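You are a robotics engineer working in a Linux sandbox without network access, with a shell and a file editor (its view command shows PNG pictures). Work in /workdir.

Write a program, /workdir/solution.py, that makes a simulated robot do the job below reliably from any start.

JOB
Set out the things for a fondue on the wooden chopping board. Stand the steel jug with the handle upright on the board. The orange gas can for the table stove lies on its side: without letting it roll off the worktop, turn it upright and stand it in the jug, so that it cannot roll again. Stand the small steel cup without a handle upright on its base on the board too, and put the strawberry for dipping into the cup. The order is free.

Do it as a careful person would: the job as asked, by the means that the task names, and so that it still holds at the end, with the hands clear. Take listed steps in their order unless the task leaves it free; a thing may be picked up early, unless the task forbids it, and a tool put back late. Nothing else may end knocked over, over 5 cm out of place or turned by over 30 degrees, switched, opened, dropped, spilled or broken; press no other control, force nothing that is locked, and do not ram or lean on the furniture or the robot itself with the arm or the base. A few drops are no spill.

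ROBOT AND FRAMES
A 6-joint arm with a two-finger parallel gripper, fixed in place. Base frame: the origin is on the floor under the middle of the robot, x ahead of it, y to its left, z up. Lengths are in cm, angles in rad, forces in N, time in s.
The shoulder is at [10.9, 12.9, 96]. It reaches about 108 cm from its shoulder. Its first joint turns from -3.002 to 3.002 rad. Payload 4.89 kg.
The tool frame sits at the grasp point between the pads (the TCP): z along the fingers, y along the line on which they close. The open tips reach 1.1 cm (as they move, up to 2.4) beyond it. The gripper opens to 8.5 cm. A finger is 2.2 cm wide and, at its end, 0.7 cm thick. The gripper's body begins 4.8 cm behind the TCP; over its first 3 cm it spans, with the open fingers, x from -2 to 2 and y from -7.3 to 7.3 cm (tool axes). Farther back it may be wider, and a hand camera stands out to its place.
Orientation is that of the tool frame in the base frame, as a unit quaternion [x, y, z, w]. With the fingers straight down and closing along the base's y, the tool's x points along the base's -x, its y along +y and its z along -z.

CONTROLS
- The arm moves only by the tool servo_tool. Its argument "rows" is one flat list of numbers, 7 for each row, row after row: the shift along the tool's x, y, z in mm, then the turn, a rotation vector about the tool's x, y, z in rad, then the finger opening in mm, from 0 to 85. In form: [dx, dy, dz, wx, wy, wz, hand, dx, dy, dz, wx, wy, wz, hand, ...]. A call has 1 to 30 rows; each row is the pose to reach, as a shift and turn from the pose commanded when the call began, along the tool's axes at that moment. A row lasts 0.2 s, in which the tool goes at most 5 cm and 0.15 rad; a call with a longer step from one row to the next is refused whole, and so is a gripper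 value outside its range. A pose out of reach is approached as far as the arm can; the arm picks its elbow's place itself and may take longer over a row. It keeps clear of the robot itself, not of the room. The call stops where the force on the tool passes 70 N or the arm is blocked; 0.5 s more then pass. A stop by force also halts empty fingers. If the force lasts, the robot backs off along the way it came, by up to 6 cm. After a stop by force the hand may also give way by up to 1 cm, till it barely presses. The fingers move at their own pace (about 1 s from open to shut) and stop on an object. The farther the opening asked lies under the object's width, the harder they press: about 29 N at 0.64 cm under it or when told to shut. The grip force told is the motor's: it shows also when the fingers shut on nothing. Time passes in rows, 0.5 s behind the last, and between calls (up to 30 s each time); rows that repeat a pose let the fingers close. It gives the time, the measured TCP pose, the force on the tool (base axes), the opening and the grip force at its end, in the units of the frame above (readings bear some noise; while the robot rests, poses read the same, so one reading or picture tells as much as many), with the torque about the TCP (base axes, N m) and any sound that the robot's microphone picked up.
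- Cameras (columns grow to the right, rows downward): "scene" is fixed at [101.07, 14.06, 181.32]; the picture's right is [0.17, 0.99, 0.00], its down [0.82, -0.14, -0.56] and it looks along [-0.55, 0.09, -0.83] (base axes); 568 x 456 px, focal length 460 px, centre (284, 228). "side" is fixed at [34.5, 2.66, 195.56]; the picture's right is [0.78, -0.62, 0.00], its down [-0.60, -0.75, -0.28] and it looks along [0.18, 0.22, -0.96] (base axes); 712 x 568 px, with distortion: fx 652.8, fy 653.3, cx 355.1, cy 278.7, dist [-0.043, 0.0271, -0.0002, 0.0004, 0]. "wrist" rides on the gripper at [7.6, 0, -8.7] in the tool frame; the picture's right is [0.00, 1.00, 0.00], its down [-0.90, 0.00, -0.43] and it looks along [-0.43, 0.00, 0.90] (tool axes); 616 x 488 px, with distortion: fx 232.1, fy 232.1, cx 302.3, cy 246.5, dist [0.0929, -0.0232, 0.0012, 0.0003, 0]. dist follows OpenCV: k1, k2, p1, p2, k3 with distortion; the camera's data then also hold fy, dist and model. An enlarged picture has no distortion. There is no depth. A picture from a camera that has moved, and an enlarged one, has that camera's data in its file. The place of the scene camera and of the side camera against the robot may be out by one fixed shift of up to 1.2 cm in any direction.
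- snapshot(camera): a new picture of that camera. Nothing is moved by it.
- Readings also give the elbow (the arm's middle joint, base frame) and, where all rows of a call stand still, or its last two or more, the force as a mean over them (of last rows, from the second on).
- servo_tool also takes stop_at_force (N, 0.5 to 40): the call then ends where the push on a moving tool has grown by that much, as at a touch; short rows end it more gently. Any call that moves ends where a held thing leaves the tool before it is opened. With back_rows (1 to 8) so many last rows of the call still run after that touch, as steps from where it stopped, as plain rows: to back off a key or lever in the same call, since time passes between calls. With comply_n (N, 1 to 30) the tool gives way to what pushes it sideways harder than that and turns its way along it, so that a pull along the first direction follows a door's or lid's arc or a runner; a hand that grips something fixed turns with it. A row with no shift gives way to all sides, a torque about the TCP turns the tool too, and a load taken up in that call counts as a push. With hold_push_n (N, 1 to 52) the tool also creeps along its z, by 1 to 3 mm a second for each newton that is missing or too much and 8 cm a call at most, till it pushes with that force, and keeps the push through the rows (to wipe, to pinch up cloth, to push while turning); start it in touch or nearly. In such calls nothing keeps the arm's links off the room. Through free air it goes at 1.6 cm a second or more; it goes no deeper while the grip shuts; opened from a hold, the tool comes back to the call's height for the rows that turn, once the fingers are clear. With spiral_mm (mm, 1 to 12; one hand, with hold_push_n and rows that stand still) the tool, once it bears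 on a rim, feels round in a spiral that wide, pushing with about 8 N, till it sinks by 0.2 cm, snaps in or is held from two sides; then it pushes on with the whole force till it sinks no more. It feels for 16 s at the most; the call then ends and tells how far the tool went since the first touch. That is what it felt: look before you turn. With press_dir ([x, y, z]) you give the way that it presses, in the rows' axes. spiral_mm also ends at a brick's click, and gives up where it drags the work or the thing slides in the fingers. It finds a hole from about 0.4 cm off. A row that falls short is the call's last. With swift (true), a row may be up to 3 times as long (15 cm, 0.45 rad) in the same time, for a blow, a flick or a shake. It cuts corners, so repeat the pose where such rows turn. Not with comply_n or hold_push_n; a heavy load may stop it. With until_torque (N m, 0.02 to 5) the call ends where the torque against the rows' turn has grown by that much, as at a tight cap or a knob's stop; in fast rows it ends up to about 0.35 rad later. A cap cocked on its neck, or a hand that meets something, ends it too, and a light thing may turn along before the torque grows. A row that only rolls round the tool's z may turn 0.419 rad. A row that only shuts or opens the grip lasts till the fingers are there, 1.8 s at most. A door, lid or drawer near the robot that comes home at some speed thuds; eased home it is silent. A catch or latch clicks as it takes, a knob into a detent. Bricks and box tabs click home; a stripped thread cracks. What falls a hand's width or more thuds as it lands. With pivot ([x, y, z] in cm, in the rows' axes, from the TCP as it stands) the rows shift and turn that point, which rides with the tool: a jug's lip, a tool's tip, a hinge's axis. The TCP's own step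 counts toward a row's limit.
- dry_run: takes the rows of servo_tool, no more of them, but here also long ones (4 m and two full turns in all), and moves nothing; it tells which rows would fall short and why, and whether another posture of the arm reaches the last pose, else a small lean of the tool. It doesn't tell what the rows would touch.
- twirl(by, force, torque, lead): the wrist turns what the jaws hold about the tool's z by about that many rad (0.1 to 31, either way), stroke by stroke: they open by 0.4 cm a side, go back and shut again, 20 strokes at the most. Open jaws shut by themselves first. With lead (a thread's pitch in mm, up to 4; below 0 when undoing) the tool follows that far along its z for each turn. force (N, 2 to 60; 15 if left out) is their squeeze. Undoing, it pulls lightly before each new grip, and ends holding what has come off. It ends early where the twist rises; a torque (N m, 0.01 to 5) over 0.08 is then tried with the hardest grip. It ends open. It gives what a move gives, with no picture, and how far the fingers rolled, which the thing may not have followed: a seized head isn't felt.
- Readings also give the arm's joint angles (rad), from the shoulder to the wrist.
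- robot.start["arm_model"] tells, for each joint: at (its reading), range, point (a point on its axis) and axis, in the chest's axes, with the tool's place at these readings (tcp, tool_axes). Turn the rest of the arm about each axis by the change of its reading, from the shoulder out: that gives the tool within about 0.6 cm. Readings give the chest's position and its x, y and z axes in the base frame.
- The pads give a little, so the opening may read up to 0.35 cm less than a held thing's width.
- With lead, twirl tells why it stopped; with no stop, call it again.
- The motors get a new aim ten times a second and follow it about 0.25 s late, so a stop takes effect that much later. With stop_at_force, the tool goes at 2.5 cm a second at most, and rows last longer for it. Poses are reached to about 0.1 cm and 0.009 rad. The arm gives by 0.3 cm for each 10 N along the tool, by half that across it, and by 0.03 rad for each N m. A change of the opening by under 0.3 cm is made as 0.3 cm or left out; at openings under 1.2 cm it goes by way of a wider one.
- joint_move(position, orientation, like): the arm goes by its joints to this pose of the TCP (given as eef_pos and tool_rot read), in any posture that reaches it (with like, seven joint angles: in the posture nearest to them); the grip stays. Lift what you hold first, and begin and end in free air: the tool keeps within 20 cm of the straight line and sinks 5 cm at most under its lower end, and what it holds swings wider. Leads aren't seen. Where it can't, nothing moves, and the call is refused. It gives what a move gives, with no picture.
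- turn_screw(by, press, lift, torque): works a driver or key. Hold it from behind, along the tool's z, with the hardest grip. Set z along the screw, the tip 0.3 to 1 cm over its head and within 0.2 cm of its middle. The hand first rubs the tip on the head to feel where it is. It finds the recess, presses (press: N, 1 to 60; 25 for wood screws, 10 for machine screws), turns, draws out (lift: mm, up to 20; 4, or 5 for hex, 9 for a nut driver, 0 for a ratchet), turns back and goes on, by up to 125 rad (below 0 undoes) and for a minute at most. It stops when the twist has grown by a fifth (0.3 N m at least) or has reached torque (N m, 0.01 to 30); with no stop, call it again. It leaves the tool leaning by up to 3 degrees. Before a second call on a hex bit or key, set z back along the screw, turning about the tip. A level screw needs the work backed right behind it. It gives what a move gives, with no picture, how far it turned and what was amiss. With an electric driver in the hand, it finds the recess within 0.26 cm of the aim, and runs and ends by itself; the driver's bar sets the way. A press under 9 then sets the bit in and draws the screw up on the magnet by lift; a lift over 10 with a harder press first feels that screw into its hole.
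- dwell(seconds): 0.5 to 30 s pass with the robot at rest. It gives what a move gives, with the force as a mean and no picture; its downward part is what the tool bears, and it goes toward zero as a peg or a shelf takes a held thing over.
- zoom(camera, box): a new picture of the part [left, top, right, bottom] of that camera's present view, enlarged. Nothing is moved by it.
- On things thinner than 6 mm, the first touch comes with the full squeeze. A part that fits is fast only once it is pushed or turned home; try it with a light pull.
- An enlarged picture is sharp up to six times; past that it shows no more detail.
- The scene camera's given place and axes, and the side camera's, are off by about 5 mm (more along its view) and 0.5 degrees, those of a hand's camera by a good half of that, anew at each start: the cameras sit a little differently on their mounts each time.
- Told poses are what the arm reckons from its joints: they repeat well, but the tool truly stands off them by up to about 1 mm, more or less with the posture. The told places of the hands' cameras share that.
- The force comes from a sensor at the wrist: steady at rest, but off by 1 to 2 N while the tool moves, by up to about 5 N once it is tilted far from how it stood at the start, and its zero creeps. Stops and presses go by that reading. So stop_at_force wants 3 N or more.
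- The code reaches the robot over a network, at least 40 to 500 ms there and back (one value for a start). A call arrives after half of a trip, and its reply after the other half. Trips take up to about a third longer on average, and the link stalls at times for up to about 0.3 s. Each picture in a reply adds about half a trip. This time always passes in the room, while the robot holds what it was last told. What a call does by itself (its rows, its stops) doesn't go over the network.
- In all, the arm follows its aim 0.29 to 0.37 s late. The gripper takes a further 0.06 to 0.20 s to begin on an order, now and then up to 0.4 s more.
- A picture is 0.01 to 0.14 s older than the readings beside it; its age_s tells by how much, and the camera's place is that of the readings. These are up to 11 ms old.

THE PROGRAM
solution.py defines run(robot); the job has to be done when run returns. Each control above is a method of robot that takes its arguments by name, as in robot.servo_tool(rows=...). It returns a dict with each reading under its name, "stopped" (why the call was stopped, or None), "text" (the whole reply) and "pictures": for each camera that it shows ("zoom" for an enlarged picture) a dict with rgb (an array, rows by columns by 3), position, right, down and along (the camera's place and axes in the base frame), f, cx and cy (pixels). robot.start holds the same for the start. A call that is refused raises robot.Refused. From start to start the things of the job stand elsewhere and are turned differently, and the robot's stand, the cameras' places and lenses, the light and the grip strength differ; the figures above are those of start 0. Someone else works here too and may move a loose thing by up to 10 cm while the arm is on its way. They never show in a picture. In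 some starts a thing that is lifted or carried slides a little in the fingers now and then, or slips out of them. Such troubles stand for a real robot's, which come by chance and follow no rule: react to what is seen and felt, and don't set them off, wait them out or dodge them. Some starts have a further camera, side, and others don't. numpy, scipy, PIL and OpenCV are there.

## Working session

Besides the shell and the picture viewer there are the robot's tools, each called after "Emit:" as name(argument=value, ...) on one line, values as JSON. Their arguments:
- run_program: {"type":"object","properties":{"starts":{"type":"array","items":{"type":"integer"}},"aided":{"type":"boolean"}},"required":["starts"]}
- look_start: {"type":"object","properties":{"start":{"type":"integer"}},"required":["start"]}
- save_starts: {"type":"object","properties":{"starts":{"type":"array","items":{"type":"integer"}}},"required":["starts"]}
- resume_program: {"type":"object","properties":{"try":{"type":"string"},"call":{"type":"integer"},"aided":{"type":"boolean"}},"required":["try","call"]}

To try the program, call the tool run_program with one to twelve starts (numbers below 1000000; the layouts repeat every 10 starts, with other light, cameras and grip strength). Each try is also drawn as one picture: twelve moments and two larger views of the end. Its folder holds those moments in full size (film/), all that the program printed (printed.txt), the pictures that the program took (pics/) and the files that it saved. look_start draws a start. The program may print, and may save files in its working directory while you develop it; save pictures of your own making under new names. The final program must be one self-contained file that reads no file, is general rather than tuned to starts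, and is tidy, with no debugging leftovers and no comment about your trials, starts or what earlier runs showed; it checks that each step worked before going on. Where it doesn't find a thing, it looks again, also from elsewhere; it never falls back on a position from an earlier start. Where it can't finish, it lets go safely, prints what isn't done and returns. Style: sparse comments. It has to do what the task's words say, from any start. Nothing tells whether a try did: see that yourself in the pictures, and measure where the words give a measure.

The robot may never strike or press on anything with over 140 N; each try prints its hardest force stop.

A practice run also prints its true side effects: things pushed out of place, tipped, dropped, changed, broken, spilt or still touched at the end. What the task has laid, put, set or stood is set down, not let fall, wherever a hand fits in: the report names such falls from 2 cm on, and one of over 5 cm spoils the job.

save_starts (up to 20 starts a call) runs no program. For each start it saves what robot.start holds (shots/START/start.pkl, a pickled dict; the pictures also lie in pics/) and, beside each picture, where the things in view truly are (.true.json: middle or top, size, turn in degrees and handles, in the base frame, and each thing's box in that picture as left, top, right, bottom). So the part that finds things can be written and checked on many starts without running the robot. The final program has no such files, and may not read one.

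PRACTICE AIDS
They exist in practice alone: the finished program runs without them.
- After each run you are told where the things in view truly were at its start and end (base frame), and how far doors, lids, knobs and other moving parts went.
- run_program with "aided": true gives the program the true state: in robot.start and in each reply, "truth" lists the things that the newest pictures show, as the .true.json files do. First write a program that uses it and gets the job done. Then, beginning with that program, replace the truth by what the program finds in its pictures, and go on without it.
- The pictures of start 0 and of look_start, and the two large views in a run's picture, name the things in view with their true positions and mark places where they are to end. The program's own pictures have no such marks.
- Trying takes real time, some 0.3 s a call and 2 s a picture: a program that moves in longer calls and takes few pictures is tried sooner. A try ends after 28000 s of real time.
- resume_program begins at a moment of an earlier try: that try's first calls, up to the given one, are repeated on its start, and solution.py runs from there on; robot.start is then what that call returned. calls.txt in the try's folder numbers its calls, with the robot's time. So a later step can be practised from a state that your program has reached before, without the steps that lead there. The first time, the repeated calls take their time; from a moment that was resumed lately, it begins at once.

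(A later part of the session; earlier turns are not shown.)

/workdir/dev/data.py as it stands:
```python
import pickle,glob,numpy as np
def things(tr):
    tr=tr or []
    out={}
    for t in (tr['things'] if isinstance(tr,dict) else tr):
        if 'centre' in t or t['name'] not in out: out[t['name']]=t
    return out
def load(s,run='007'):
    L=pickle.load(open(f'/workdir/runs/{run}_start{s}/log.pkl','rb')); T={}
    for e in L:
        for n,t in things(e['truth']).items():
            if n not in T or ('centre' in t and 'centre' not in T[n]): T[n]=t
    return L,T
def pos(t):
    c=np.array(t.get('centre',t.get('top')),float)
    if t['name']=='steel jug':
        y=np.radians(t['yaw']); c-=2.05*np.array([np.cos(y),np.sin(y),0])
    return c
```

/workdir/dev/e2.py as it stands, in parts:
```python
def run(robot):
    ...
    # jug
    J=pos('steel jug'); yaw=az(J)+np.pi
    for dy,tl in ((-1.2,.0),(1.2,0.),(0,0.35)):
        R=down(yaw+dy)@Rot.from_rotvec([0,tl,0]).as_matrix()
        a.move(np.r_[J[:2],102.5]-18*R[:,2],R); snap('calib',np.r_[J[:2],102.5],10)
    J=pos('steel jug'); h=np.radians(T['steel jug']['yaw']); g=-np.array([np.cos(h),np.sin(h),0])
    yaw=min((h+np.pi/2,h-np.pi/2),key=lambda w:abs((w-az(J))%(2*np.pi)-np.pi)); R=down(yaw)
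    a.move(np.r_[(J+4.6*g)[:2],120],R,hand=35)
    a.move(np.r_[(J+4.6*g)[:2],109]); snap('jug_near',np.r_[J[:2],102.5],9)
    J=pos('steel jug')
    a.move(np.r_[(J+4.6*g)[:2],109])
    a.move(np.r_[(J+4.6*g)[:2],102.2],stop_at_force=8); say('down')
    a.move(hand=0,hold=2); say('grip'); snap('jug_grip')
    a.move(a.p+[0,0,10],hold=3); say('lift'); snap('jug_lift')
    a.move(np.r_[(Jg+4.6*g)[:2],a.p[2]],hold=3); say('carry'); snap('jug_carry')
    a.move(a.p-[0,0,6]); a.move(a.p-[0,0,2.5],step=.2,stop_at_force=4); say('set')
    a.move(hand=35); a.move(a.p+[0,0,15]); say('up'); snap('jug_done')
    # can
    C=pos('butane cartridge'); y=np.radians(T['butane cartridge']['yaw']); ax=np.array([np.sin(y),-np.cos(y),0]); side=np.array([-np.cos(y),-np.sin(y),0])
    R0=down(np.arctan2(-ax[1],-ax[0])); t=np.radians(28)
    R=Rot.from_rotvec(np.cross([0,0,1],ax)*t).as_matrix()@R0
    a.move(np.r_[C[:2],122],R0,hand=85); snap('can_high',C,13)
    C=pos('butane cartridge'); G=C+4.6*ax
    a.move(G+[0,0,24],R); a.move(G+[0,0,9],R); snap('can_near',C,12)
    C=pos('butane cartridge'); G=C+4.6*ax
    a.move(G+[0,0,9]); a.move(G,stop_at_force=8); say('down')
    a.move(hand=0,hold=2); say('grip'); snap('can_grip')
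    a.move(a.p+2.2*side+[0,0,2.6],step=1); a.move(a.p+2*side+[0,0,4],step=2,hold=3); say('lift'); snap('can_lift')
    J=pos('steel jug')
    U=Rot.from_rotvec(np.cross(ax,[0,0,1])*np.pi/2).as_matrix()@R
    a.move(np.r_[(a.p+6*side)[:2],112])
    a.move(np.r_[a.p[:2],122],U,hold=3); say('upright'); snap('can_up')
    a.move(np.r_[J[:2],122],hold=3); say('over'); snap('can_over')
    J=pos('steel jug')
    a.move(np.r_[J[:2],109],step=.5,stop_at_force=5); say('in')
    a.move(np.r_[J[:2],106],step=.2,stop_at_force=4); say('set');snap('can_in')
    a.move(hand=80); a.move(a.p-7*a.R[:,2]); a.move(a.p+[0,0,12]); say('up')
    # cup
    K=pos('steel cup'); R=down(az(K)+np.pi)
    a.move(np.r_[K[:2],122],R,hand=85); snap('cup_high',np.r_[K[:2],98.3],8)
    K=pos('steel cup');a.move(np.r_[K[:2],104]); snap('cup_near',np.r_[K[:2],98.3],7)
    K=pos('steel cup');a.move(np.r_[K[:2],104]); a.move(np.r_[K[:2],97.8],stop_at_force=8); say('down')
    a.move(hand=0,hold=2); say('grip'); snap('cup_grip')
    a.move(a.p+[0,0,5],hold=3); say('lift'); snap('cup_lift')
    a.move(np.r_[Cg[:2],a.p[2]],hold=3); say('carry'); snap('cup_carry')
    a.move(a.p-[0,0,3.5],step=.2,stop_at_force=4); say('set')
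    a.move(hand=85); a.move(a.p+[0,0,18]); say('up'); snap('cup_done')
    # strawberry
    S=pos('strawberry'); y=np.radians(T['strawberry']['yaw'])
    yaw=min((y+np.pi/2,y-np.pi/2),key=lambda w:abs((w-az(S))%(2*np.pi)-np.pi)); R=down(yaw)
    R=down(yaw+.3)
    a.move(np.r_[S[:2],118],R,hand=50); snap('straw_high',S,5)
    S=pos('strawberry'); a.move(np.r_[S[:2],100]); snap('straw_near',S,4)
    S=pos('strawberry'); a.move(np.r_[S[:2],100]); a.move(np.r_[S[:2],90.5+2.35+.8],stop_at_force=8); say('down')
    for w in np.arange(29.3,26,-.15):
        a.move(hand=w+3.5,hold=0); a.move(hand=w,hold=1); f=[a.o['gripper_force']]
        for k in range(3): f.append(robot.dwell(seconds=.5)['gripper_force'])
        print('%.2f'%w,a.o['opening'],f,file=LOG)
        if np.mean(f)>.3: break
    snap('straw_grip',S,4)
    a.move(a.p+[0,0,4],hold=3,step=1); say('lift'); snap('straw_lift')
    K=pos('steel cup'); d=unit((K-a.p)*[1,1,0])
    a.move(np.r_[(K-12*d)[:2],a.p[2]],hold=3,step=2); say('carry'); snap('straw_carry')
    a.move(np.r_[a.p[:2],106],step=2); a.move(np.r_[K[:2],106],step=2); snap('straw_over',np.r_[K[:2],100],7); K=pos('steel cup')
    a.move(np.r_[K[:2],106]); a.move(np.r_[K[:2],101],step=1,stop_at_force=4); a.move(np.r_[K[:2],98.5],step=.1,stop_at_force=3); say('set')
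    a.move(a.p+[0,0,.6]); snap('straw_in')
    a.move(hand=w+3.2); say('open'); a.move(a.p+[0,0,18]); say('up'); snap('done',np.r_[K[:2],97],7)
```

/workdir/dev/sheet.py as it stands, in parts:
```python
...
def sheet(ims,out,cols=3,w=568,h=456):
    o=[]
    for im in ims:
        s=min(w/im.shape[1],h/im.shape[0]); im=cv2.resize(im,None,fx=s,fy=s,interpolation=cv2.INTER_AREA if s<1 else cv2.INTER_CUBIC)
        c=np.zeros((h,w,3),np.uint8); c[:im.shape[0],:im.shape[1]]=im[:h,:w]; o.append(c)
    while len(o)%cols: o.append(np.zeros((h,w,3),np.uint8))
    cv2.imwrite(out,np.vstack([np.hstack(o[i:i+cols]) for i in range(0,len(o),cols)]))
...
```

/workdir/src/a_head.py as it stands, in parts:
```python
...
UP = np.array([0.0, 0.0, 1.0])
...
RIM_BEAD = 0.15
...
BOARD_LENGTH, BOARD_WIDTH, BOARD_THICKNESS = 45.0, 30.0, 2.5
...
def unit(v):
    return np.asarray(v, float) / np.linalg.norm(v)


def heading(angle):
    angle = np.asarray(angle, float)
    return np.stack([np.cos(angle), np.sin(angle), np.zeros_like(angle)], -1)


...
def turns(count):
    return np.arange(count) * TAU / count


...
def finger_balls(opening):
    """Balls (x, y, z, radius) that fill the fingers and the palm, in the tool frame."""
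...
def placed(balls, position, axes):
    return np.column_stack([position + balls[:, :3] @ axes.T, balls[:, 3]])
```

View /workdir/v/a.png

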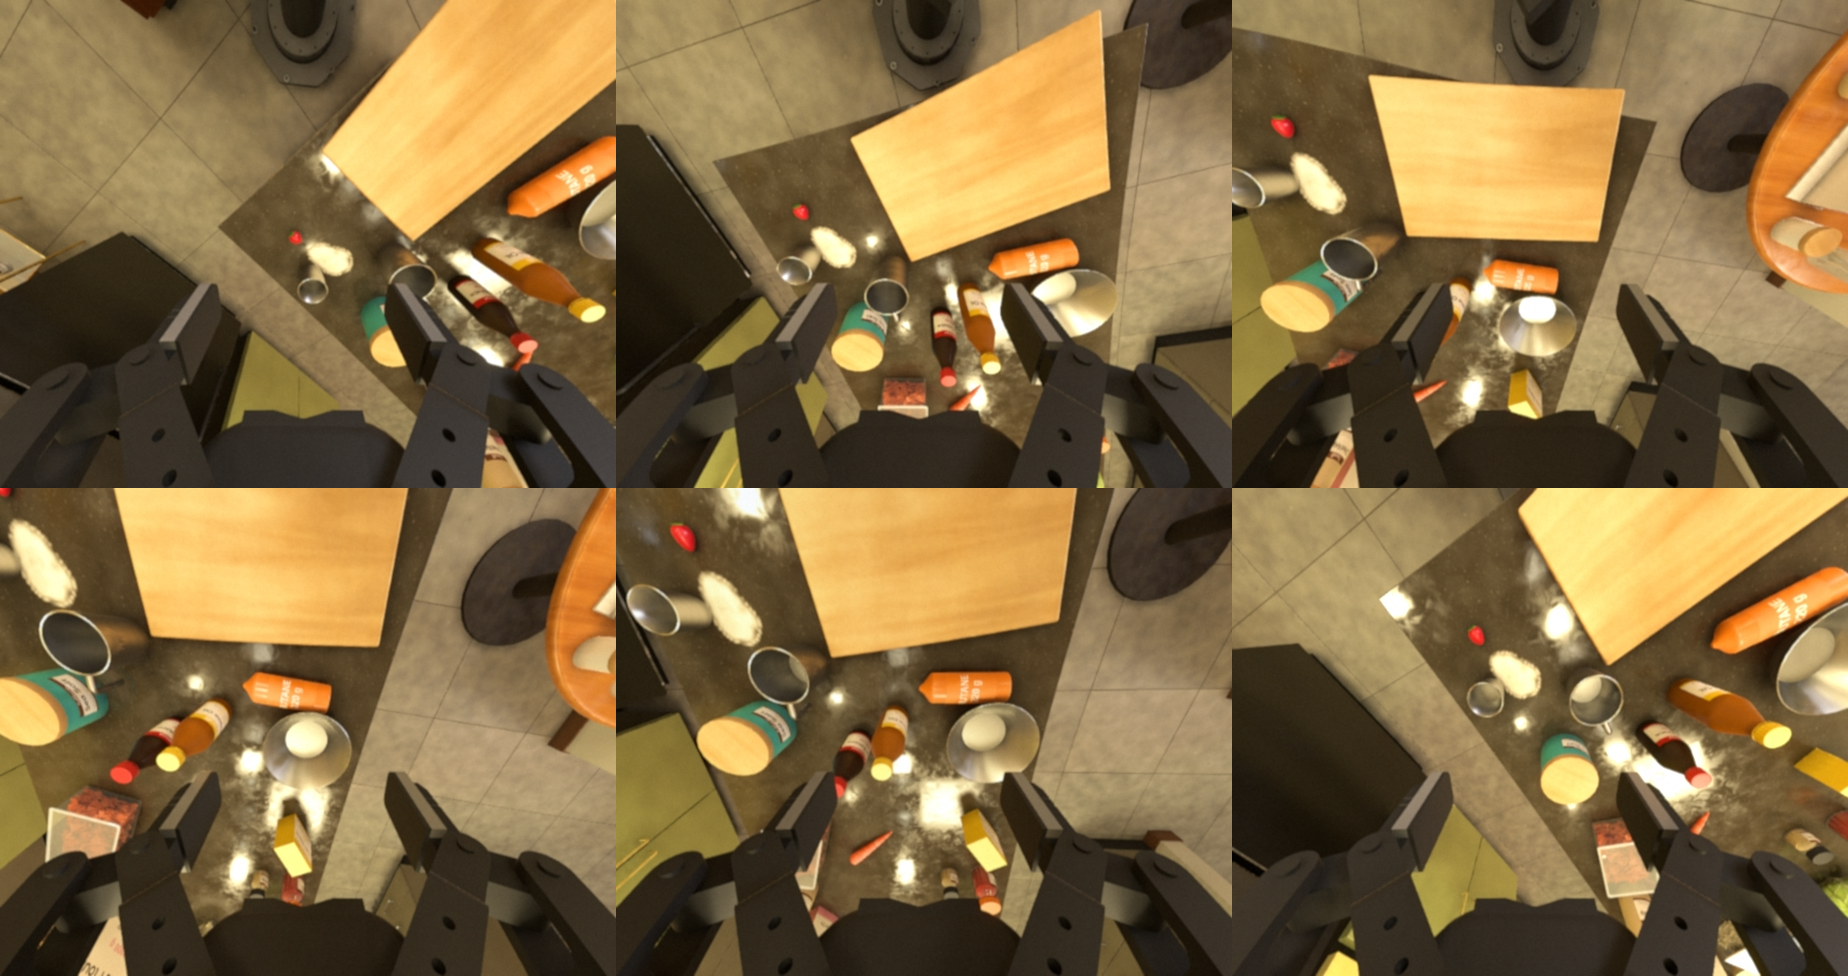

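```bash
cd /workdir; python3 - <<'E'
import sys; sys.path.insert(0,'dev')
from data import *; from sheet import sheet
L,T=load(22)
tags=['jug_near','jug_carry','jug_done','can_near','can_up','can_in','cup_near','cup_carry','straw_near','straw_grip','straw_over','done']
sheet([[e for e in L if e['tag']==t][0]['pic']['rgb'][...,::-1].copy() for t in tags],'v/a.png',4,500,396)
for s in range(20,30):
    L,T=load(s)
    print(s,' '.join('%s(%.0f,%.0f,%s)'%(n.replace('steel ','').split()[0],*pos(t)[:2],t.get('yaw')) for n,t in T.items() if 'centre' in t))
E
```

```text
20 jug(70,29,45.0) chopping(37,33,-37.0) butane(49,55,45.0) cup(76,8,56.0) strawberry(66,4,-56.0) sesame(65,50,-106.0) soy(76,48,-100.0) sea(88,30,-106.0) mixing(53,68,-45.0)
21 jug(82,20,45.0) chopping(40,31,-38.0) butane(61,46,45.0) cup(67,10,33.0) strawberry(84,3,-90.0) sesame(77,41,-106.0) soy(88,39,-100.0) sea(100,22,-106.0) top(64,18,None)
22 jug(58,45,80.0) chopping(28,38,-50.0) butane(50,65,45.0) cup(74,16,73.0) strawberry(55,25,-73.0) sesame(66,60,-106.0) soy(77,58,-100.0) sea(89,40,-106.0) mixing(53,78,-45.0)
23 jug(75,32,-144.0) chopping(31,36,-43.0) butane(51,46,45.0) cup(83,20,148.0) strawberry(58,6,125.0) sesame(72,54,-106.0) sea(94,35,-106.0) soy(82,52,-100.0) sealed(110,60,30.0) top(60,29,None)
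24 jug(73,20,141.0) chopping(33,36,-33.0) butane(53,55,45.0) cup(66,9,126.0) strawberry(50,-3,-125.0) sesame(69,49,-106.0) sea(92,30,-106.0) soy(80,47,-100.0) mixing(57,68,-45.0) corn(70,88,-102.0)
25 jug(70,29,45.0) chopping(32,37,130.0) butane(50,56,45.0) cup(72,-1,-58.0) strawberry(61,-3,-92.0) sesame(66,50,-106.0) soy(77,48,-100.0) sea(89,31,-106.0) top(64,25,None)
26 jug(88,28,45.0) chopping(45,37,-18.0) butane(67,54,45.0) cup(89,8,59.0) strawberry(68,7,-89.0) sea(106,29,-106.0) sesame(84,49,-106.0) soy(94,47,-100.0) mixing(71,68,-45.0) corn(81,92,-102.0)
27 jug(85,12,-144.0) chopping(41,36,136.0) butane(50,56,45.0) cup(67,12,-37.0) strawberry(51,10,131.0) sesame(66,51,-106.0) soy(77,49,-100.0) sea(89,31,-106.0) top(64,26,None)
28 jug(62,28,45.0) chopping(30,33,-37.0) butane(42,55,45.0) cup(67,14,-10.0) strawberry(53,-5,46.0) sesame(58,50,-106.0) mixing(45,68,-45.0) soy(69,47,-100.0) sea(81,30,-106.0) top(57,25,None)
29 jug(87,17,-26.0) chopping(41,35,-22.0) butane(62,60,45.0) cup(68,5,-47.0) strawberry(79,-7,-70.0) sesame(78,55,-106.0) sea(101,36,-106.0) soy(89,53,-100.0) mixing(65,74,-45.0)
```

View /workdir/v/a.png

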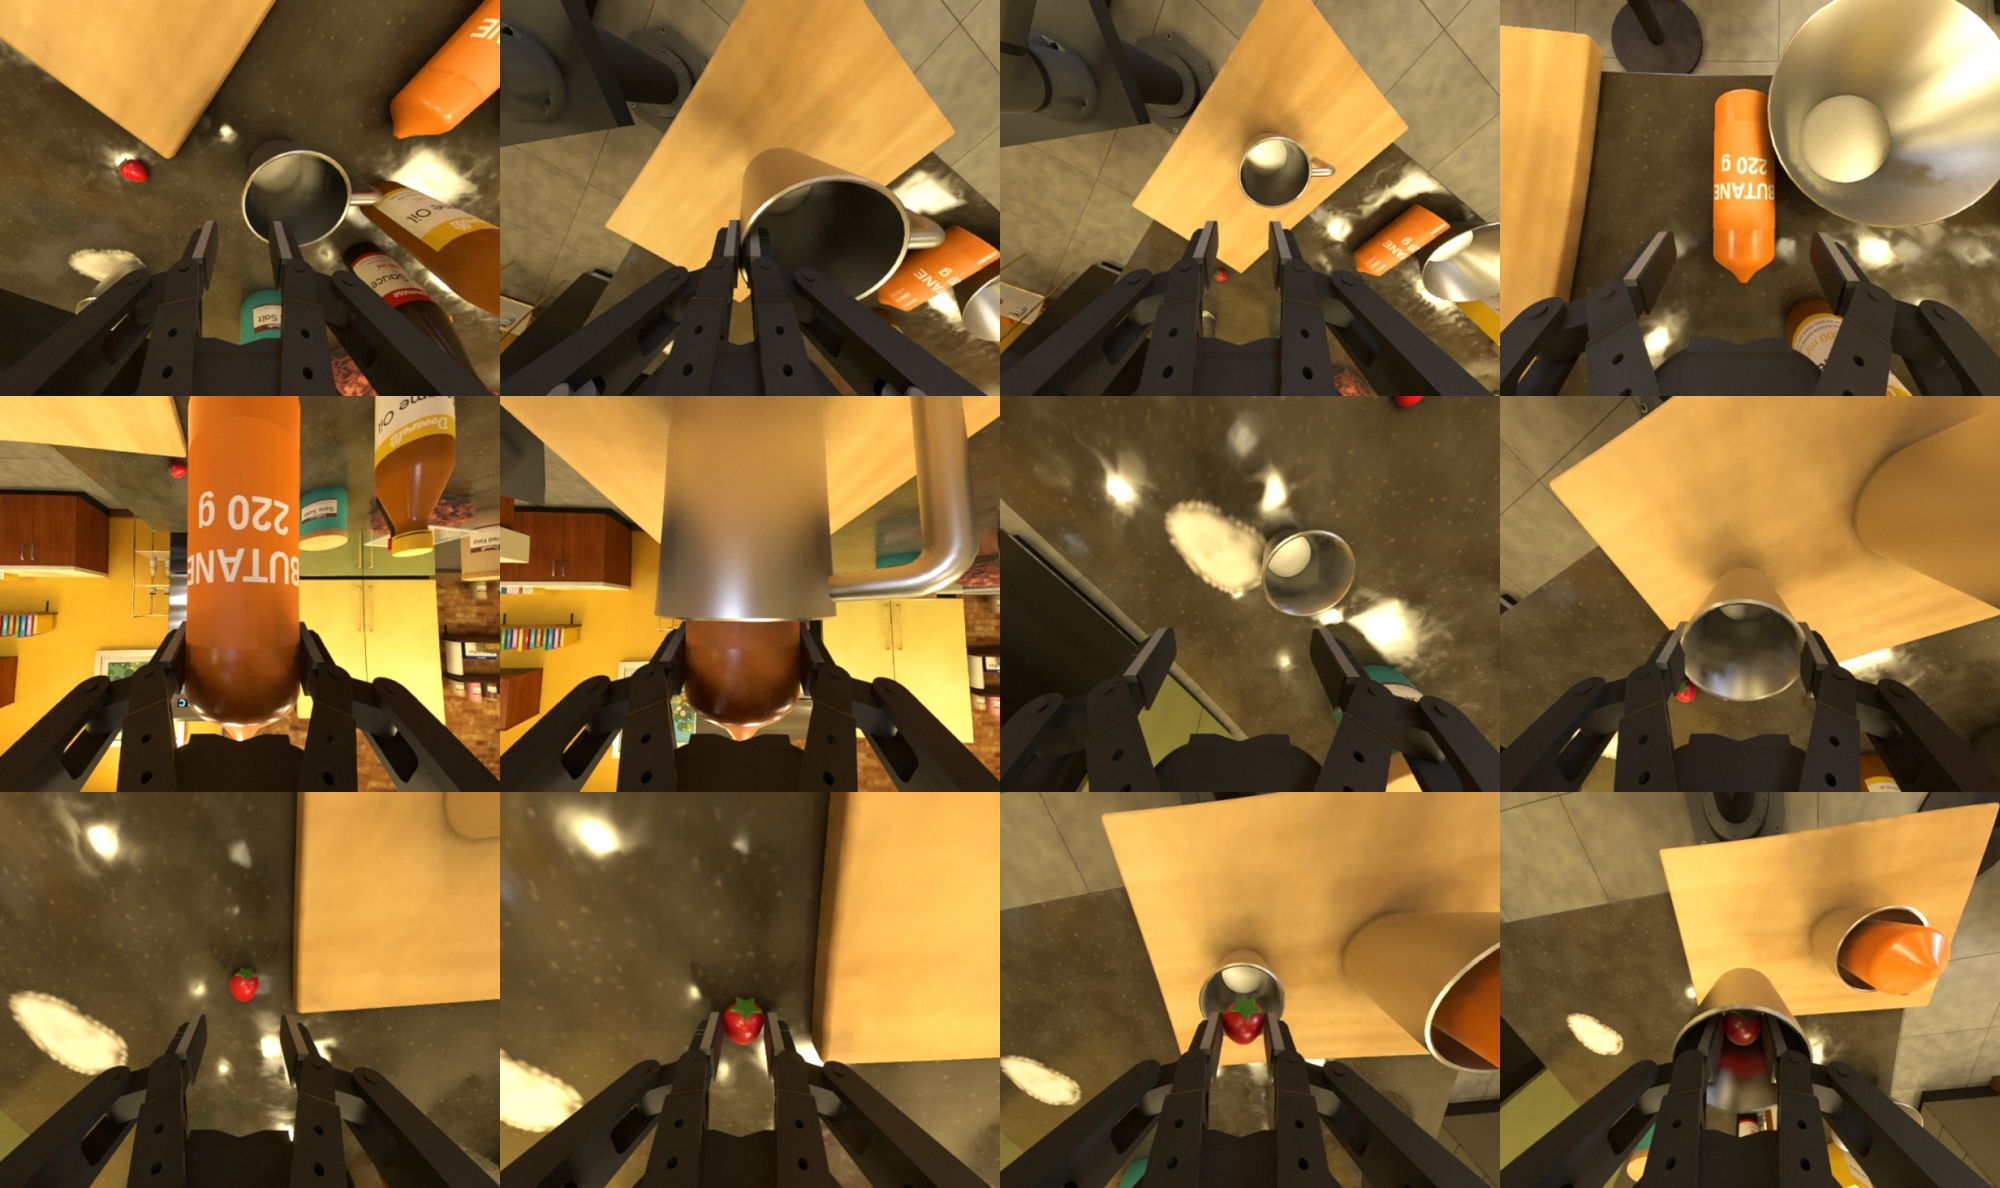

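```bash
cd /workdir; python3 - <<'E'
import sys; sys.path.insert(0,'dev')
from data import *; from sheet import sheet
import cv2,pickle
L,T=load(22)
e={x['tag']:x for x in L}
for t in ('can_near','can_near_z'): print({k:v for k,v in e[t]['pic'].items() if k!='rgb'},e[t]['pic']['rgb'].shape)
for s in range(20):
    c=pickle.load(open(f'shots/{s}/start.pkl','rb')); p=c['pictures']['scene']; a=np.array(p['position'])+np.array(p['along'])*(91-p['position'][2])/p['along'][2]
    print(s,np.round(a,0),round(np.degrees(np.arctan2(a[1],a[0]-6))),c['eef_pos'],c['chest position'],c['arm_model']['point'][0], c['pictures']['wrist']['f'])
im=e['cup_near']['pic']['rgb'][...,::-1]
sheet([e['can_near_z']['pic']['rgb'][...,::-1].copy(),e['jug_near_z']['pic']['rgb'][...,::-1].copy(),e['straw_over_z']['pic']['rgb'][...,::-1].copy(),
 (im[270:400,130:260].astype(float)*2.5).clip(0,255).astype(np.uint8),e['straw_grip_z']['pic']['rgb'][...,::-1].copy(),e['cup_near_z']['pic']['rgb'][...,::-1].copy()],'v/a.png',3,600,600)
E
```

```text
{'position': array([ 50.88,  63.74, 113.92]), 'right': array([ 0.7069,  0.7073, -0.0009]), 'down': array([ 0.7067, -0.7062, -0.0427]), 'along': array([-0.0309,  0.0295, -0.9991]), 'f': 232.1, 'cx': 302.3, 'cy': 246.5, 'fy': 232.1, 'dist': array([ 0.0929, -0.0232,  0.0012,  0.0003,  0.    ]), 'model': 'radial', 'age_s': 0.02} (488, 616, 3)
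{'position': array([ 50.88,  63.73, 113.92]), 'right': array([ 0.7069,  0.7073, -0.001 ]), 'down': array([ 0.7066, -0.7063, -0.0426]), 'along': array([-0.0308,  0.0293, -0.9991]), 'f': 423.3, 'cx': 310.3, 'cy': 264.5, 'age_s': 0.016} (488, 616, 3)
0 [41. 24. 91.] 34 [38.79, 1.85, 128.76] [-0.0, -0.0, 96.0] [6.0, 0.0, 0.0] 232.1
1 [51. 35. 91.] 38 [49.85, -2.1, 126.67] [0.02, -0.0, 96.0] [6.0, 0.0, 0.0] 232.1
2 [37. 39. 91.] 52 [27.68, 27.16, 128.22] [-0.0, 0.01, 95.99] [6.0, 0.0, 0.0] 232.1
3 [42. 11. 91.] 17 [53.02, -18.3, 120.3] [-0.0, 0.0, 96.0] [6.0, 0.0, 0.0] 232.1
4 [42. 37. 91.] 46 [53.93, 15.45, 121.27] [0.01, -0.01, 96.02] [6.0, 0.0, 0.0] 232.1
5 [38. 12. 91.] 21 [35.51, 30.75, 124.59] [-0.01, 0.0, 96.01] [6.0, 0.0, 0.0] 232.1
6 [56.  9. 91.] 10 [47.97, 6.5, 128.04] [-0.01, -0.0, 95.99] [6.0, 0.0, 0.0] 232.1
7 [53. 40. 91.] 41 [36.88, 29.79, 122.9] [-0.02, 0.01, 95.99] [6.0, 0.0, 0.0] 232.1
8 [33.  8. 91.] 16 [25.59, 39.94, 119.98] [-0.01, -0.01, 96.0] [6.0, 0.0, 0.0] 232.1
9 [58. 34. 91.] 33 [29.82, 44.5, 121.93] [0.01, -0.01, 95.99] [6.0, 0.0, 0.0] 232.1
10 [37. 22. 91.] 35 [46.3, 10.16, 127.91] [-0.01, 0.01, 96.0] [6.0, 0.0, 0.0] 232.1
11 [47. 11. 91.] 14 [31.98, 21.94, 128.96] [-0.01, -0.01, 96.0] [6.0, 0.0, 0.0] 232.1
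12 [34. 44. 91.] 58 [27.37, 38.73, 124.68] [-0.0, 0.0, 96.01] [6.0, 0.0, 0.0] 232.1
13 [38. 13. 91.] 22 [37.76, -9.13, 128.59] [-0.01, 0.01, 95.99] [6.0, 0.0, 0.0] 232.1
14 [42. 35. 91.] 44 [34.52, 44.18, 119.82] [-0.01, -0.0, 95.99] [6.0, 0.0, 0.0] 232.1
15 [44. 35. 91.] 43 [32.35, 21.33, 129.46] [-0.01, -0.0, 96.01] [6.0, 0.0, 0.0] 232.1
16 [62. 46. 91.] 39 [37.51, 28.96, 124.54] [0.01, 0.01, 96.02] [6.0, 0.0, 0.0] 232.1
17 [47. 14. 91.] 19 [46.93, -19.17, 125.33] [-0.0, 0.0, 96.0] [6.0, 0.0, 0.0] 232.1
18 [38. 31. 91.] 44 [19.84, 43.08, 124.58] [-0.01, -0.02, 96.0] [6.0, 0.0, 0.0] 232.1
19 [53. 23. 91.] 26 [32.96, 20.44, 126.23] [0.01, 0.01, 96.01] [6.0, 0.0, 0.0] 232.1
```

View /workdir/v/a.png

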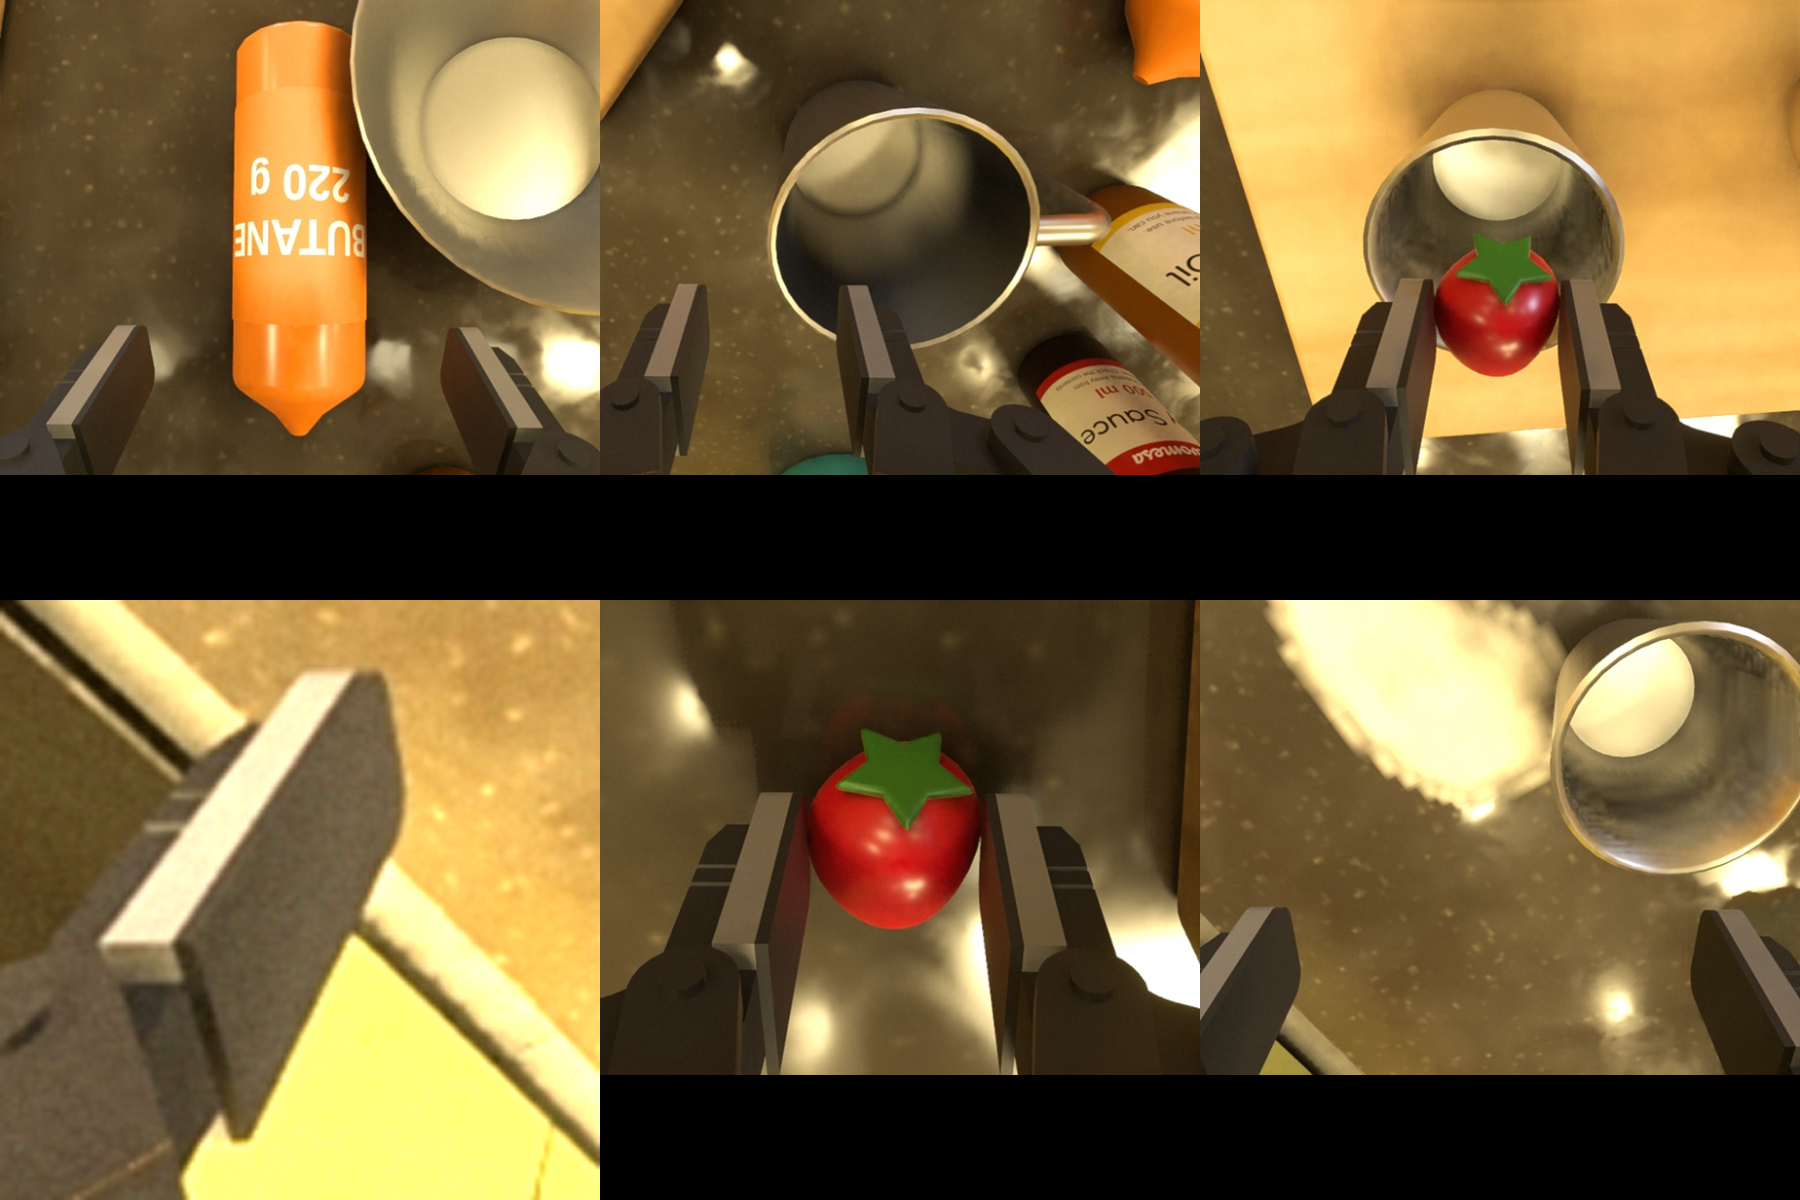

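```bash
cd /workdir; cat > src/b_view.py <<'E'


# ---------------------------------------------------------------- pictures

class View:
    """A picture with its camera model. Balls in `blockers` hide what lies behind them."""

    def __init__(self, picture, blockers=None):
        self.rgb = np.asarray(picture["rgb"])
        self.eye = np.asarray(picture["position"], float)
        self.axes = np.column_stack([unit(picture[k]) for k in ("right", "down", "along")])
        self.focal = np.array([picture["f"], picture.get("fy", picture["f"])], float)
        self.centre = np.array([picture["cx"], picture["cy"]], float) - 0.5
        dist = picture.get("dist")
        self.dist = np.zeros(5) if dist is None else np.asarray(dist, float)
        self.blockers = blockers

    def remount(self, mount):
        """Corrects the camera by a shift and a turn along its own axes."""
        self.eye = self.eye + self.axes @ mount[:3]
        self.axes = self.axes @ Rotation.from_rotvec(mount[3:]).as_matrix()
        self.__dict__.pop("clear", None)
        return self

    def as_seen(self, points, mount):
        """Where points would appear to this camera if it truly sat at `mount`."""
        local = (points - self.eye) @ self.axes - mount[:3]
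        return self.eye + local @ Rotation.from_rotvec(mount[3:]).as_matrix() @ self.axes.T

    def distort(self, x, y):
        k1, k2, p1, p2, k3 = self.dist
        r = x * x + y * y
        gain = 1 + r * (k1 + r * (k2 + r * k3))
        return (x * gain + 2 * p1 * x * y + p2 * (r + 2 * x * x),
                y * gain + 2 * p2 * x * y + p1 * (r + 2 * y * y))

    def project(self, points):
        local = (np.asarray(points, float) - self.eye) @ self.axes
        depth = np.maximum(local[..., 2], 1e-3)
        x, y = local[..., 0] / depth, local[..., 1] / depth
        inside = x * x + y * y < 3.2
        x, y = self.distort(np.where(inside, x, 0), np.where(inside, y, 0))
        return np.where(inside[..., None], np.stack([x, y], -1) * self.focal + self.centre, -99.0)

    def rays(self, pixels):
        wanted = (np.asarray(pixels, float) - self.centre) / self.focal
        xy = wanted.copy()
        for _ in range(8):
            xy += wanted - np.stack(self.distort(xy[..., 0], xy[..., 1]), -1)
        return unit(np.concatenate([xy, np.ones_like(xy[..., :1])], -1) @ self.axes.T)

    def on_plane(self, pixels, z):
        rays = self.rays(pixels)
        return self.eye + rays * ((z - self.eye[2]) / rays[..., 2:])

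    def sample(self, feature, points):
        """Values of a feature at a 2D array of points, and whether each is in sight."""
        pixels = self.project(points).astype(np.float32)
        values = cv2.remap(getattr(self, feature), pixels, None, cv2.INTER_LINEAR, borderMode=cv2.BORDER_REPLICATE)
        return values, cv2.remap(self.clear, pixels, None, cv2.INTER_NEAREST) > 0

    def trace(self, feature, points, across, reach):
        """How far across each point the nearby bright ridge ("shine") or falling edge lies."""
        pixel = np.linalg.norm(points - self.eye, axis=1) / self.focal[0]
        shifts = np.linspace(-1, 1, 41) * np.maximum(reach, 2.5 * pixel)[:, None]
        width = (1.2 * pixel + (RIM_BEAD if feature == "shine" else 0))[:, None]
        (inner, _), (middle, seen), (outer, _) = (
            self.sample(feature, points[:, None] + (shifts + k * width)[..., None] * across[:, None])
            for k in (-1, 0, 1))
        response = middle - np.maximum(inner, outer) if feature == "shine" else inner - outer
        response = response * seen * np.hanning(61)[10:51] ** 0.5
        near = np.abs(np.arange(41) - response.argmax(1)[:, None]) <= 6
        weights = np.maximum(response - 0.7 * response.max(1, keepdims=True), 0) * near + 1e-9
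        return (weights * shifts).sum(1) / weights.sum(1), response.max(1), seen[:, 12:29].all(1), pixel

    @cached_property
    def clear(self):
        rows, columns = self.rgb.shape[:2]
        mask = np.ones((rows // 4, columns // 4), np.uint8)
        if self.blockers is not None:
            rays = self.rays(np.stack(np.meshgrid(*(np.arange(n) * 4 + 1.5 for n in mask.shape[::-1])), -1))
            offsets = self.blockers[:, :3] - self.eye
            limit = np.sqrt(np.maximum((offsets ** 2).sum(1) - (self.blockers[:, 3] + 0.15) ** 2, 0))
            mask[(rays @ offsets.T > limit).any(-1)] = 0
            mask = cv2.morphologyEx(mask, cv2.MORPH_OPEN, np.ones((5, 5), np.uint8))
        mask = cv2.resize(mask, (columns, rows), interpolation=cv2.INTER_NEAREST)
        mask[[0, 1, -2, -1], :] = mask[:, [0, 1, -2, -1]] = 0
        return mask

    @cached_property
    def smooth(self):
        return cv2.GaussianBlur(self.rgb.astype(np.float32), (0, 0), 0.7)

    @cached_property
    def light(self):
        return np.log(self.smooth.mean(-1) + 25)

    @cached_property
    def shine(self):
        return np.log(self.smooth[..., 1:].mean(-1) + 40)

    @cached_property
    def hsv(self):
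        hue, saturation, value = np.moveaxis(cv2.cvtColor(self.smooth / 255, cv2.COLOR_RGB2HSV), -1, 0)
        return np.where(hue > 300, hue - 360, hue), saturation, value

    def colour(self, low, high, saturation, value):
        h, s, v = self.hsv
        return ((h > low) & (h < high) & (s > saturation) & (v > value)).astype(np.float32)

    @cached_property
    def warmth(self):
        return (self.smooth[..., 0] - self.smooth[..., 2]) / 128

    @cached_property
    def wood(self):
        return np.clip((self.warmth - 0.45) / 0.3, 0, 1) * self.colour(29, 64, 0.3, 0.6)

    @cached_property
    def red(self):
        return self.colour(-20, 14, 0.55, 0.25)

    @cached_property
    def green(self):
        return self.colour(68, 140, 0.45, 0.2)

    @cached_property
    def yellow(self):
        return self.colour(40, 66, 0.25, 0.75)

    @cached_property
    def amber(self):
        return self.colour(18, 40, 0.75, 0.2)

    @cached_property
    def redness(self):
        return (self.smooth[..., 0] - self.smooth[..., 1]) / 80

    @cached_property
    def orange(self):
        """Near 1 on the can, near 0 on the board, the worktop and steel."""
        red, green, _ = np.moveaxis(self.smooth, -1, 0)
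        return np.clip(((red - green) / (red + 20) - 0.21) / 0.09, 0, 1) * self.colour(13, 38, 0.42, 0.3)

    @cached_property
    def bright_orange(self):
        lit = self.orange * np.clip((self.hsv[2] - 0.6) / 0.15, 0, 1)
        return cv2.morphologyEx(lit, cv2.MORPH_CLOSE, np.ones((5, 5), np.uint8))


class Map:
    """A square seen from above, in which several views vote for where a thing is."""

    def __init__(self, centre, half, step=0.25):
        self.step = step
        ticks = np.arange(-half, half + step / 2, step)
        self.points = np.stack(np.meshgrid(centre[0] + ticks, centre[1] + ticks, [0.0]), -1)[:, :, 0]

    def offsets(self, half):
        count = int(np.ceil(half / self.step))
        ticks = np.arange(-count, count + 1) * self.step
        return ticks[None, :] + 1j * ticks[:, None]

    def blend(self, views, z, feature):
        total, count = 0.0, 0.5 if len(views) > 1 else 0.01
        for view in views:
            image, seen = view.sample("light" if feature == "edges" else feature, self.points + z * UP)
            if feature == "edges":
                slope = cv2.Scharr(image, -1, 1, 0, scale=1 / 32) + 1j * cv2.Scharr(image, -1, 0, 1, scale=1 / 32)
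                image = slope ** 2 / (np.abs(slope) ** 2 + (0.14 * self.step) ** 2)
            total, count = total + image * seen, count + seen
        return total / count

    def match(self, image, inside, outside=None):
        kernel = inside / np.abs(inside).sum() - (0 if outside is None else outside / outside.sum())
        return fftconvolve(image, kernel[::-1, ::-1], mode="same").real

    def rings(self, views, z, radius):
        d = self.offsets(radius + 1)
        kernel = np.exp(-((np.abs(d) - radius) / 0.3) ** 2 - 2j * np.angle(d))
        return self.match(self.blend(views, z, "edges"), kernel)

    def discs(self, views, z, feature, radius):
        d = np.abs(self.offsets(radius + 2.2))
        return self.match(self.blend(views, z, feature), d < radius, (d > radius + 0.9) & (d < radius + 2.2))

    def bars(self, views, z, feature, half_length, half_width, count):
        """The best score of a bar at each place, and its direction."""
        image, scores = self.blend(views, z, feature), []
        for angle in turns(count) / 2:
            d = self.offsets(np.hypot(half_length, half_width) + 4) * np.exp(-1j * angle)
            beyond = np.maximum(np.abs(d.real) - half_length, np.abs(d.imag) - half_width)
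            scores.append(self.match(image, beyond < 0, (beyond > 0.5) & (beyond < 2.5)))
        return np.max(scores, 0), np.argmax(scores, 0) * np.pi / count

    def peak(self, scores, z, *extras):
        index = np.unravel_index(np.argmax(scores), scores.shape)
        return (float(scores[index]), self.points[index] + z * UP, *(extra[index] for extra in extras))


def fit(outline, guess, spread, views, feature, reaches=(0.8, 0.4, 0.25), contrast=0.1):
    """Fits the parameters of outline(parameters, view) -> (points, across, used) to edges.

    Gives the parameters and the share of the outline in sight that the pictures bear out.
    """
    guess, spread = np.array(guess, float), np.array(spread, float)
    parameters, support = guess.copy(), 0.0
    for reach in reaches:
        parts = []
        for view in views:
            points, across, used = outline(parameters, view)
            gap, strength, seen, pixel = view.trace(feature, points, across, reach)
            slopes = [((outline(parameters + nudge, view)[0] - points) * across).sum(1) * 100
                      for nudge in np.diag(spread / 100)]
            parts.append(np.column_stack([gap, strength > contrast, pixel, *slopes])[used & seen])
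        table = np.vstack(parts)
        gap, found, pixel, slopes = table[:, 0], table[:, 1], table[:, 2], table[:, 3:]
        if found.sum() < 12:
            return parameters, 0.0
        noise, step = 0.03 + 0.5 * pixel, np.zeros(len(guess))
        for slack in (reach, reach / 2, reach / 4, 0, 0, 0):
            miss = gap - slopes @ step
            weights = found / noise ** 2 / (1 + (miss / (noise + slack)) ** 2) ** 2
            step = np.linalg.solve(slopes.T * weights @ slopes + 4 * np.eye(len(guess)),
                                   slopes.T * weights @ gap + 4 * (guess - parameters) / spread)
        parameters = parameters + step * spread
        support = float((found * (np.abs(gap - slopes @ step) < 0.06 + noise)).sum() / max(len(gap), 30))
    return parameters, support


def facing(points, tangents, outward, eye):
    """Unit vectors across an outline as the eye sees it, pointing outward."""
    across = unit(np.cross(tangents, eye - points))
    return across * np.where((across * outward).sum(-1, keepdims=True) < 0, -1, 1)


def ring_outline(centre, radius, eye):
    spokes = heading(turns(72))
    points = centre + radius * spokes
    return points, facing(points, np.cross(UP, spokes), spokes, eye), np.ones(72, bool)


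def board_outline(centre, angle, eye):
    """The top edges whose side faces are turned away from the eye."""
    sides = np.repeat(np.arange(4), 24)
    outward = heading(angle + sides * np.pi / 2)
    along, halves = np.cross(UP, outward), np.array([BOARD_LENGTH, BOARD_WIDTH]) / 2
    points = centre + outward * halves[sides % 2, None]
    points = points + along * (halves[1 - sides % 2] * np.tile(np.linspace(-0.92, 0.92, 24), 4))[:, None]
    return points, facing(points, along, outward, eye), ((eye - points) * outward).sum(1) < 0
E
sed -i 's|    return np.asarray(v, float) / np.linalg.norm(v)|    return np.asarray(v, float) / np.linalg.norm(v, axis=-1, keepdims=True)|' src/a_head.py
cat > dev/t1.py <<'E'
import sys,time; sys.path.insert(0,'/workdir/dev')
from data import *; from sheet import sheet
import glob,os
exec(''.join(open(f).read() for f in sorted(glob.glob('/workdir/src/*.py'))))
def V(e,mount=None,block=True):
    v=View(e['pic'],placed(finger_balls(e['open']),e['p'],e['R']) if block else None)
    return v if mount is None else v.remount(mount)
def draw(v,pts,im=None,col=(0,255,0),k=2):
    if im is None: im=cv2.resize(v.rgb[...,::-1],None,fx=k,fy=k,interpolation=cv2.INTER_CUBIC)
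    for p in v.project(pts): cv2.circle(im,(int(round((p[0]+.5)*k-.5)),int(round((p[1]+.5)*k-.5))),1,col,-1)
    return im
np.set_printoptions(precision=2,suppress=True,linewidth=200)
E
cat > dev/t3.py <<'E'
exec(open('/workdir/dev/t1.py').read())
out={}
for s in range(20,30):
    L,T=load(s); vs=[V(e) for e in L[:6]]; t0=time.time()
    M=Map((45,20),60,1.0); res=[]
    for z in np.arange(81,106,3.):
        sc,an=M.bars(vs,z,'wood',22.5,15,24); res.append(M.peak(sc,z,an))
    sc,c,an=max(res,key=lambda r:r[0]); t1=time.time()
    p,sup=fit(lambda p,v:board_outline(p[:3],p[3],v.eye),[*c,an],[2,2,3,.1],vs,'warmth',(3,1.5,.7,.4))
    tb=T['chopping board']; tr=np.r_[tb['centre'][:2],93]
    def ol(p,v):
        pts,ac,u=board_outline(p[:3],p[3],v.eye); return v.as_seen(pts,p[4:]),ac,u
    q,sup2=fit(ol,[*p,0,0,0,0,0,0],[2,2,3,.1,.4,.4,.4,.007,.007,.007],vs,'warmth',(.7,.4,.4))
    allv=[V(e) for e in L if e['tag'] in('survey','calib')]
    q3,sup3=fit(ol,[*p,0,0,0,0,0,0],[2,2,3,.1,.4,.4,.4,.007,.007,.007],allv,'warmth',(.7,.4,.4))
    r,sup4=fit(ol,[*tr,*q3[3:]],[.03,.03,.01,.1,.4,.4,.4,.007,.007,.007],allv,'warmth',(.7,.4,.4))
    print(s,'%.2f'%sc,c-tr,'|',p[:3]-tr,'%.2f'%sup,'|',q[:3]-tr,'%.2f'%sup2,'|',q3[:3]-tr,'%.2f'%sup3,'|',r[4:7],np.degrees(r[7:]),'%.2f'%sup4,'%.1fs'%(t1-t0))
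    out[s]=r
pickle.dump(out,open('/workdir/dev/mount.pkl','wb'))
E
python3 dev/t3.py
```

```text
20 0.87 [-0.1  0.2  0. ] | [ 0.02 -0.03 -0.24] 1.00 | [-0.03 -0.18 -0.25] 1.00 | [-0.02 -0.05 -0.25] 1.00 | [-0.02  0.2  -0.18] [ 0.12  0.11 -0.15] 1.00 0.7s
21 0.88 [ 0.3 -0.2  0. ] | [-0.22 -0.09  0.21] 1.00 | [-0.04 -0.07  0.2 ] 1.00 | [ 0.   -0.07  0.19] 1.00 | [-0.26  0.22  0.29] [0.12 0.08 0.22] 1.00 0.5s
22 0.78 [-0.2 -0.4  0. ] | [ 0.19 -0.03 -0.17] 1.00 | [ 0.12  0.01 -0.18] 1.00 | [ 0.06 -0.12 -0.22] 1.00 | [ 0.13  0.13 -0.07] [ 0.21  0.05 -0.09] 1.00 0.4s
23 0.83 [-0.1  0.1  0. ] | [-0.29  0.16  0.  ] 1.00 | [ 0.06  0.08 -0.08] 1.00 | [ 0.02  0.06 -0.08] 1.00 | [0.04 0.24 0.02] [ 0.13 -0.35 -0.07] 1.00 0.5s
24 0.82 [ 0.  -0.4  0. ] | [ 0.3  -0.31  0.35] 1.00 | [0.13 0.05 0.43] 1.00 | [ 0.1  -0.    0.27] 1.00 | [ 0.15 -0.05  0.47] [ 0.13  0.32 -0.06] 1.00 0.5s
25 0.82 [-0.4 -0.3  0. ] | [-0.14 -0.63  0.02] 1.00 | [-0.12 -0.07  0.05] 1.00 | [-0.07 -0.05  0.05] 1.00 | [0.12 0.28 0.18] [-0.21  0.2   0.08] 0.99 0.5s
26 0.84 [ 0.1 -0.1  0. ] | [ 0.15 -0.26  0.14] 0.82 | [-0.04  0.1   0.13] 1.00 | [-0.04  0.12  0.13] 1.00 | [0.04 0.17 0.23] [0.12 0.09 0.51] 1.00 0.5s
27 0.87 [0.1 0.5 0. ] | [ 0.2   0.21 -0.89] 1.00 | [ 0.08  0.14 -0.88] 1.00 | [ 0.09  0.14 -0.88] 1.00 | [-0.03  0.09 -0.87] [-0.01  0.02  0.04] 1.00 0.5s
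28 0.85 [0.9 0.  0. ] | [ 0.67  0.42 -0.91] 1.00 | [ 0.14  0.2  -0.82] 1.00 | [ 0.08  0.09 -0.79] 1.00 | [ 0.13 -0.01 -0.87] [ 0.38  0.18 -0.11] 1.00 0.4s
29 0.78 [0.2 0.3 0. ] | [-0.25  0.42 -0.29] 0.86 | [-0.13 -0.11 -0.26] 0.99 | [-0.11 -0.12 -0.26] 1.00 | [-0.03  0.23 -0.19] [ 0.31 -0.36 -0.15] 1.00 0.5s
```

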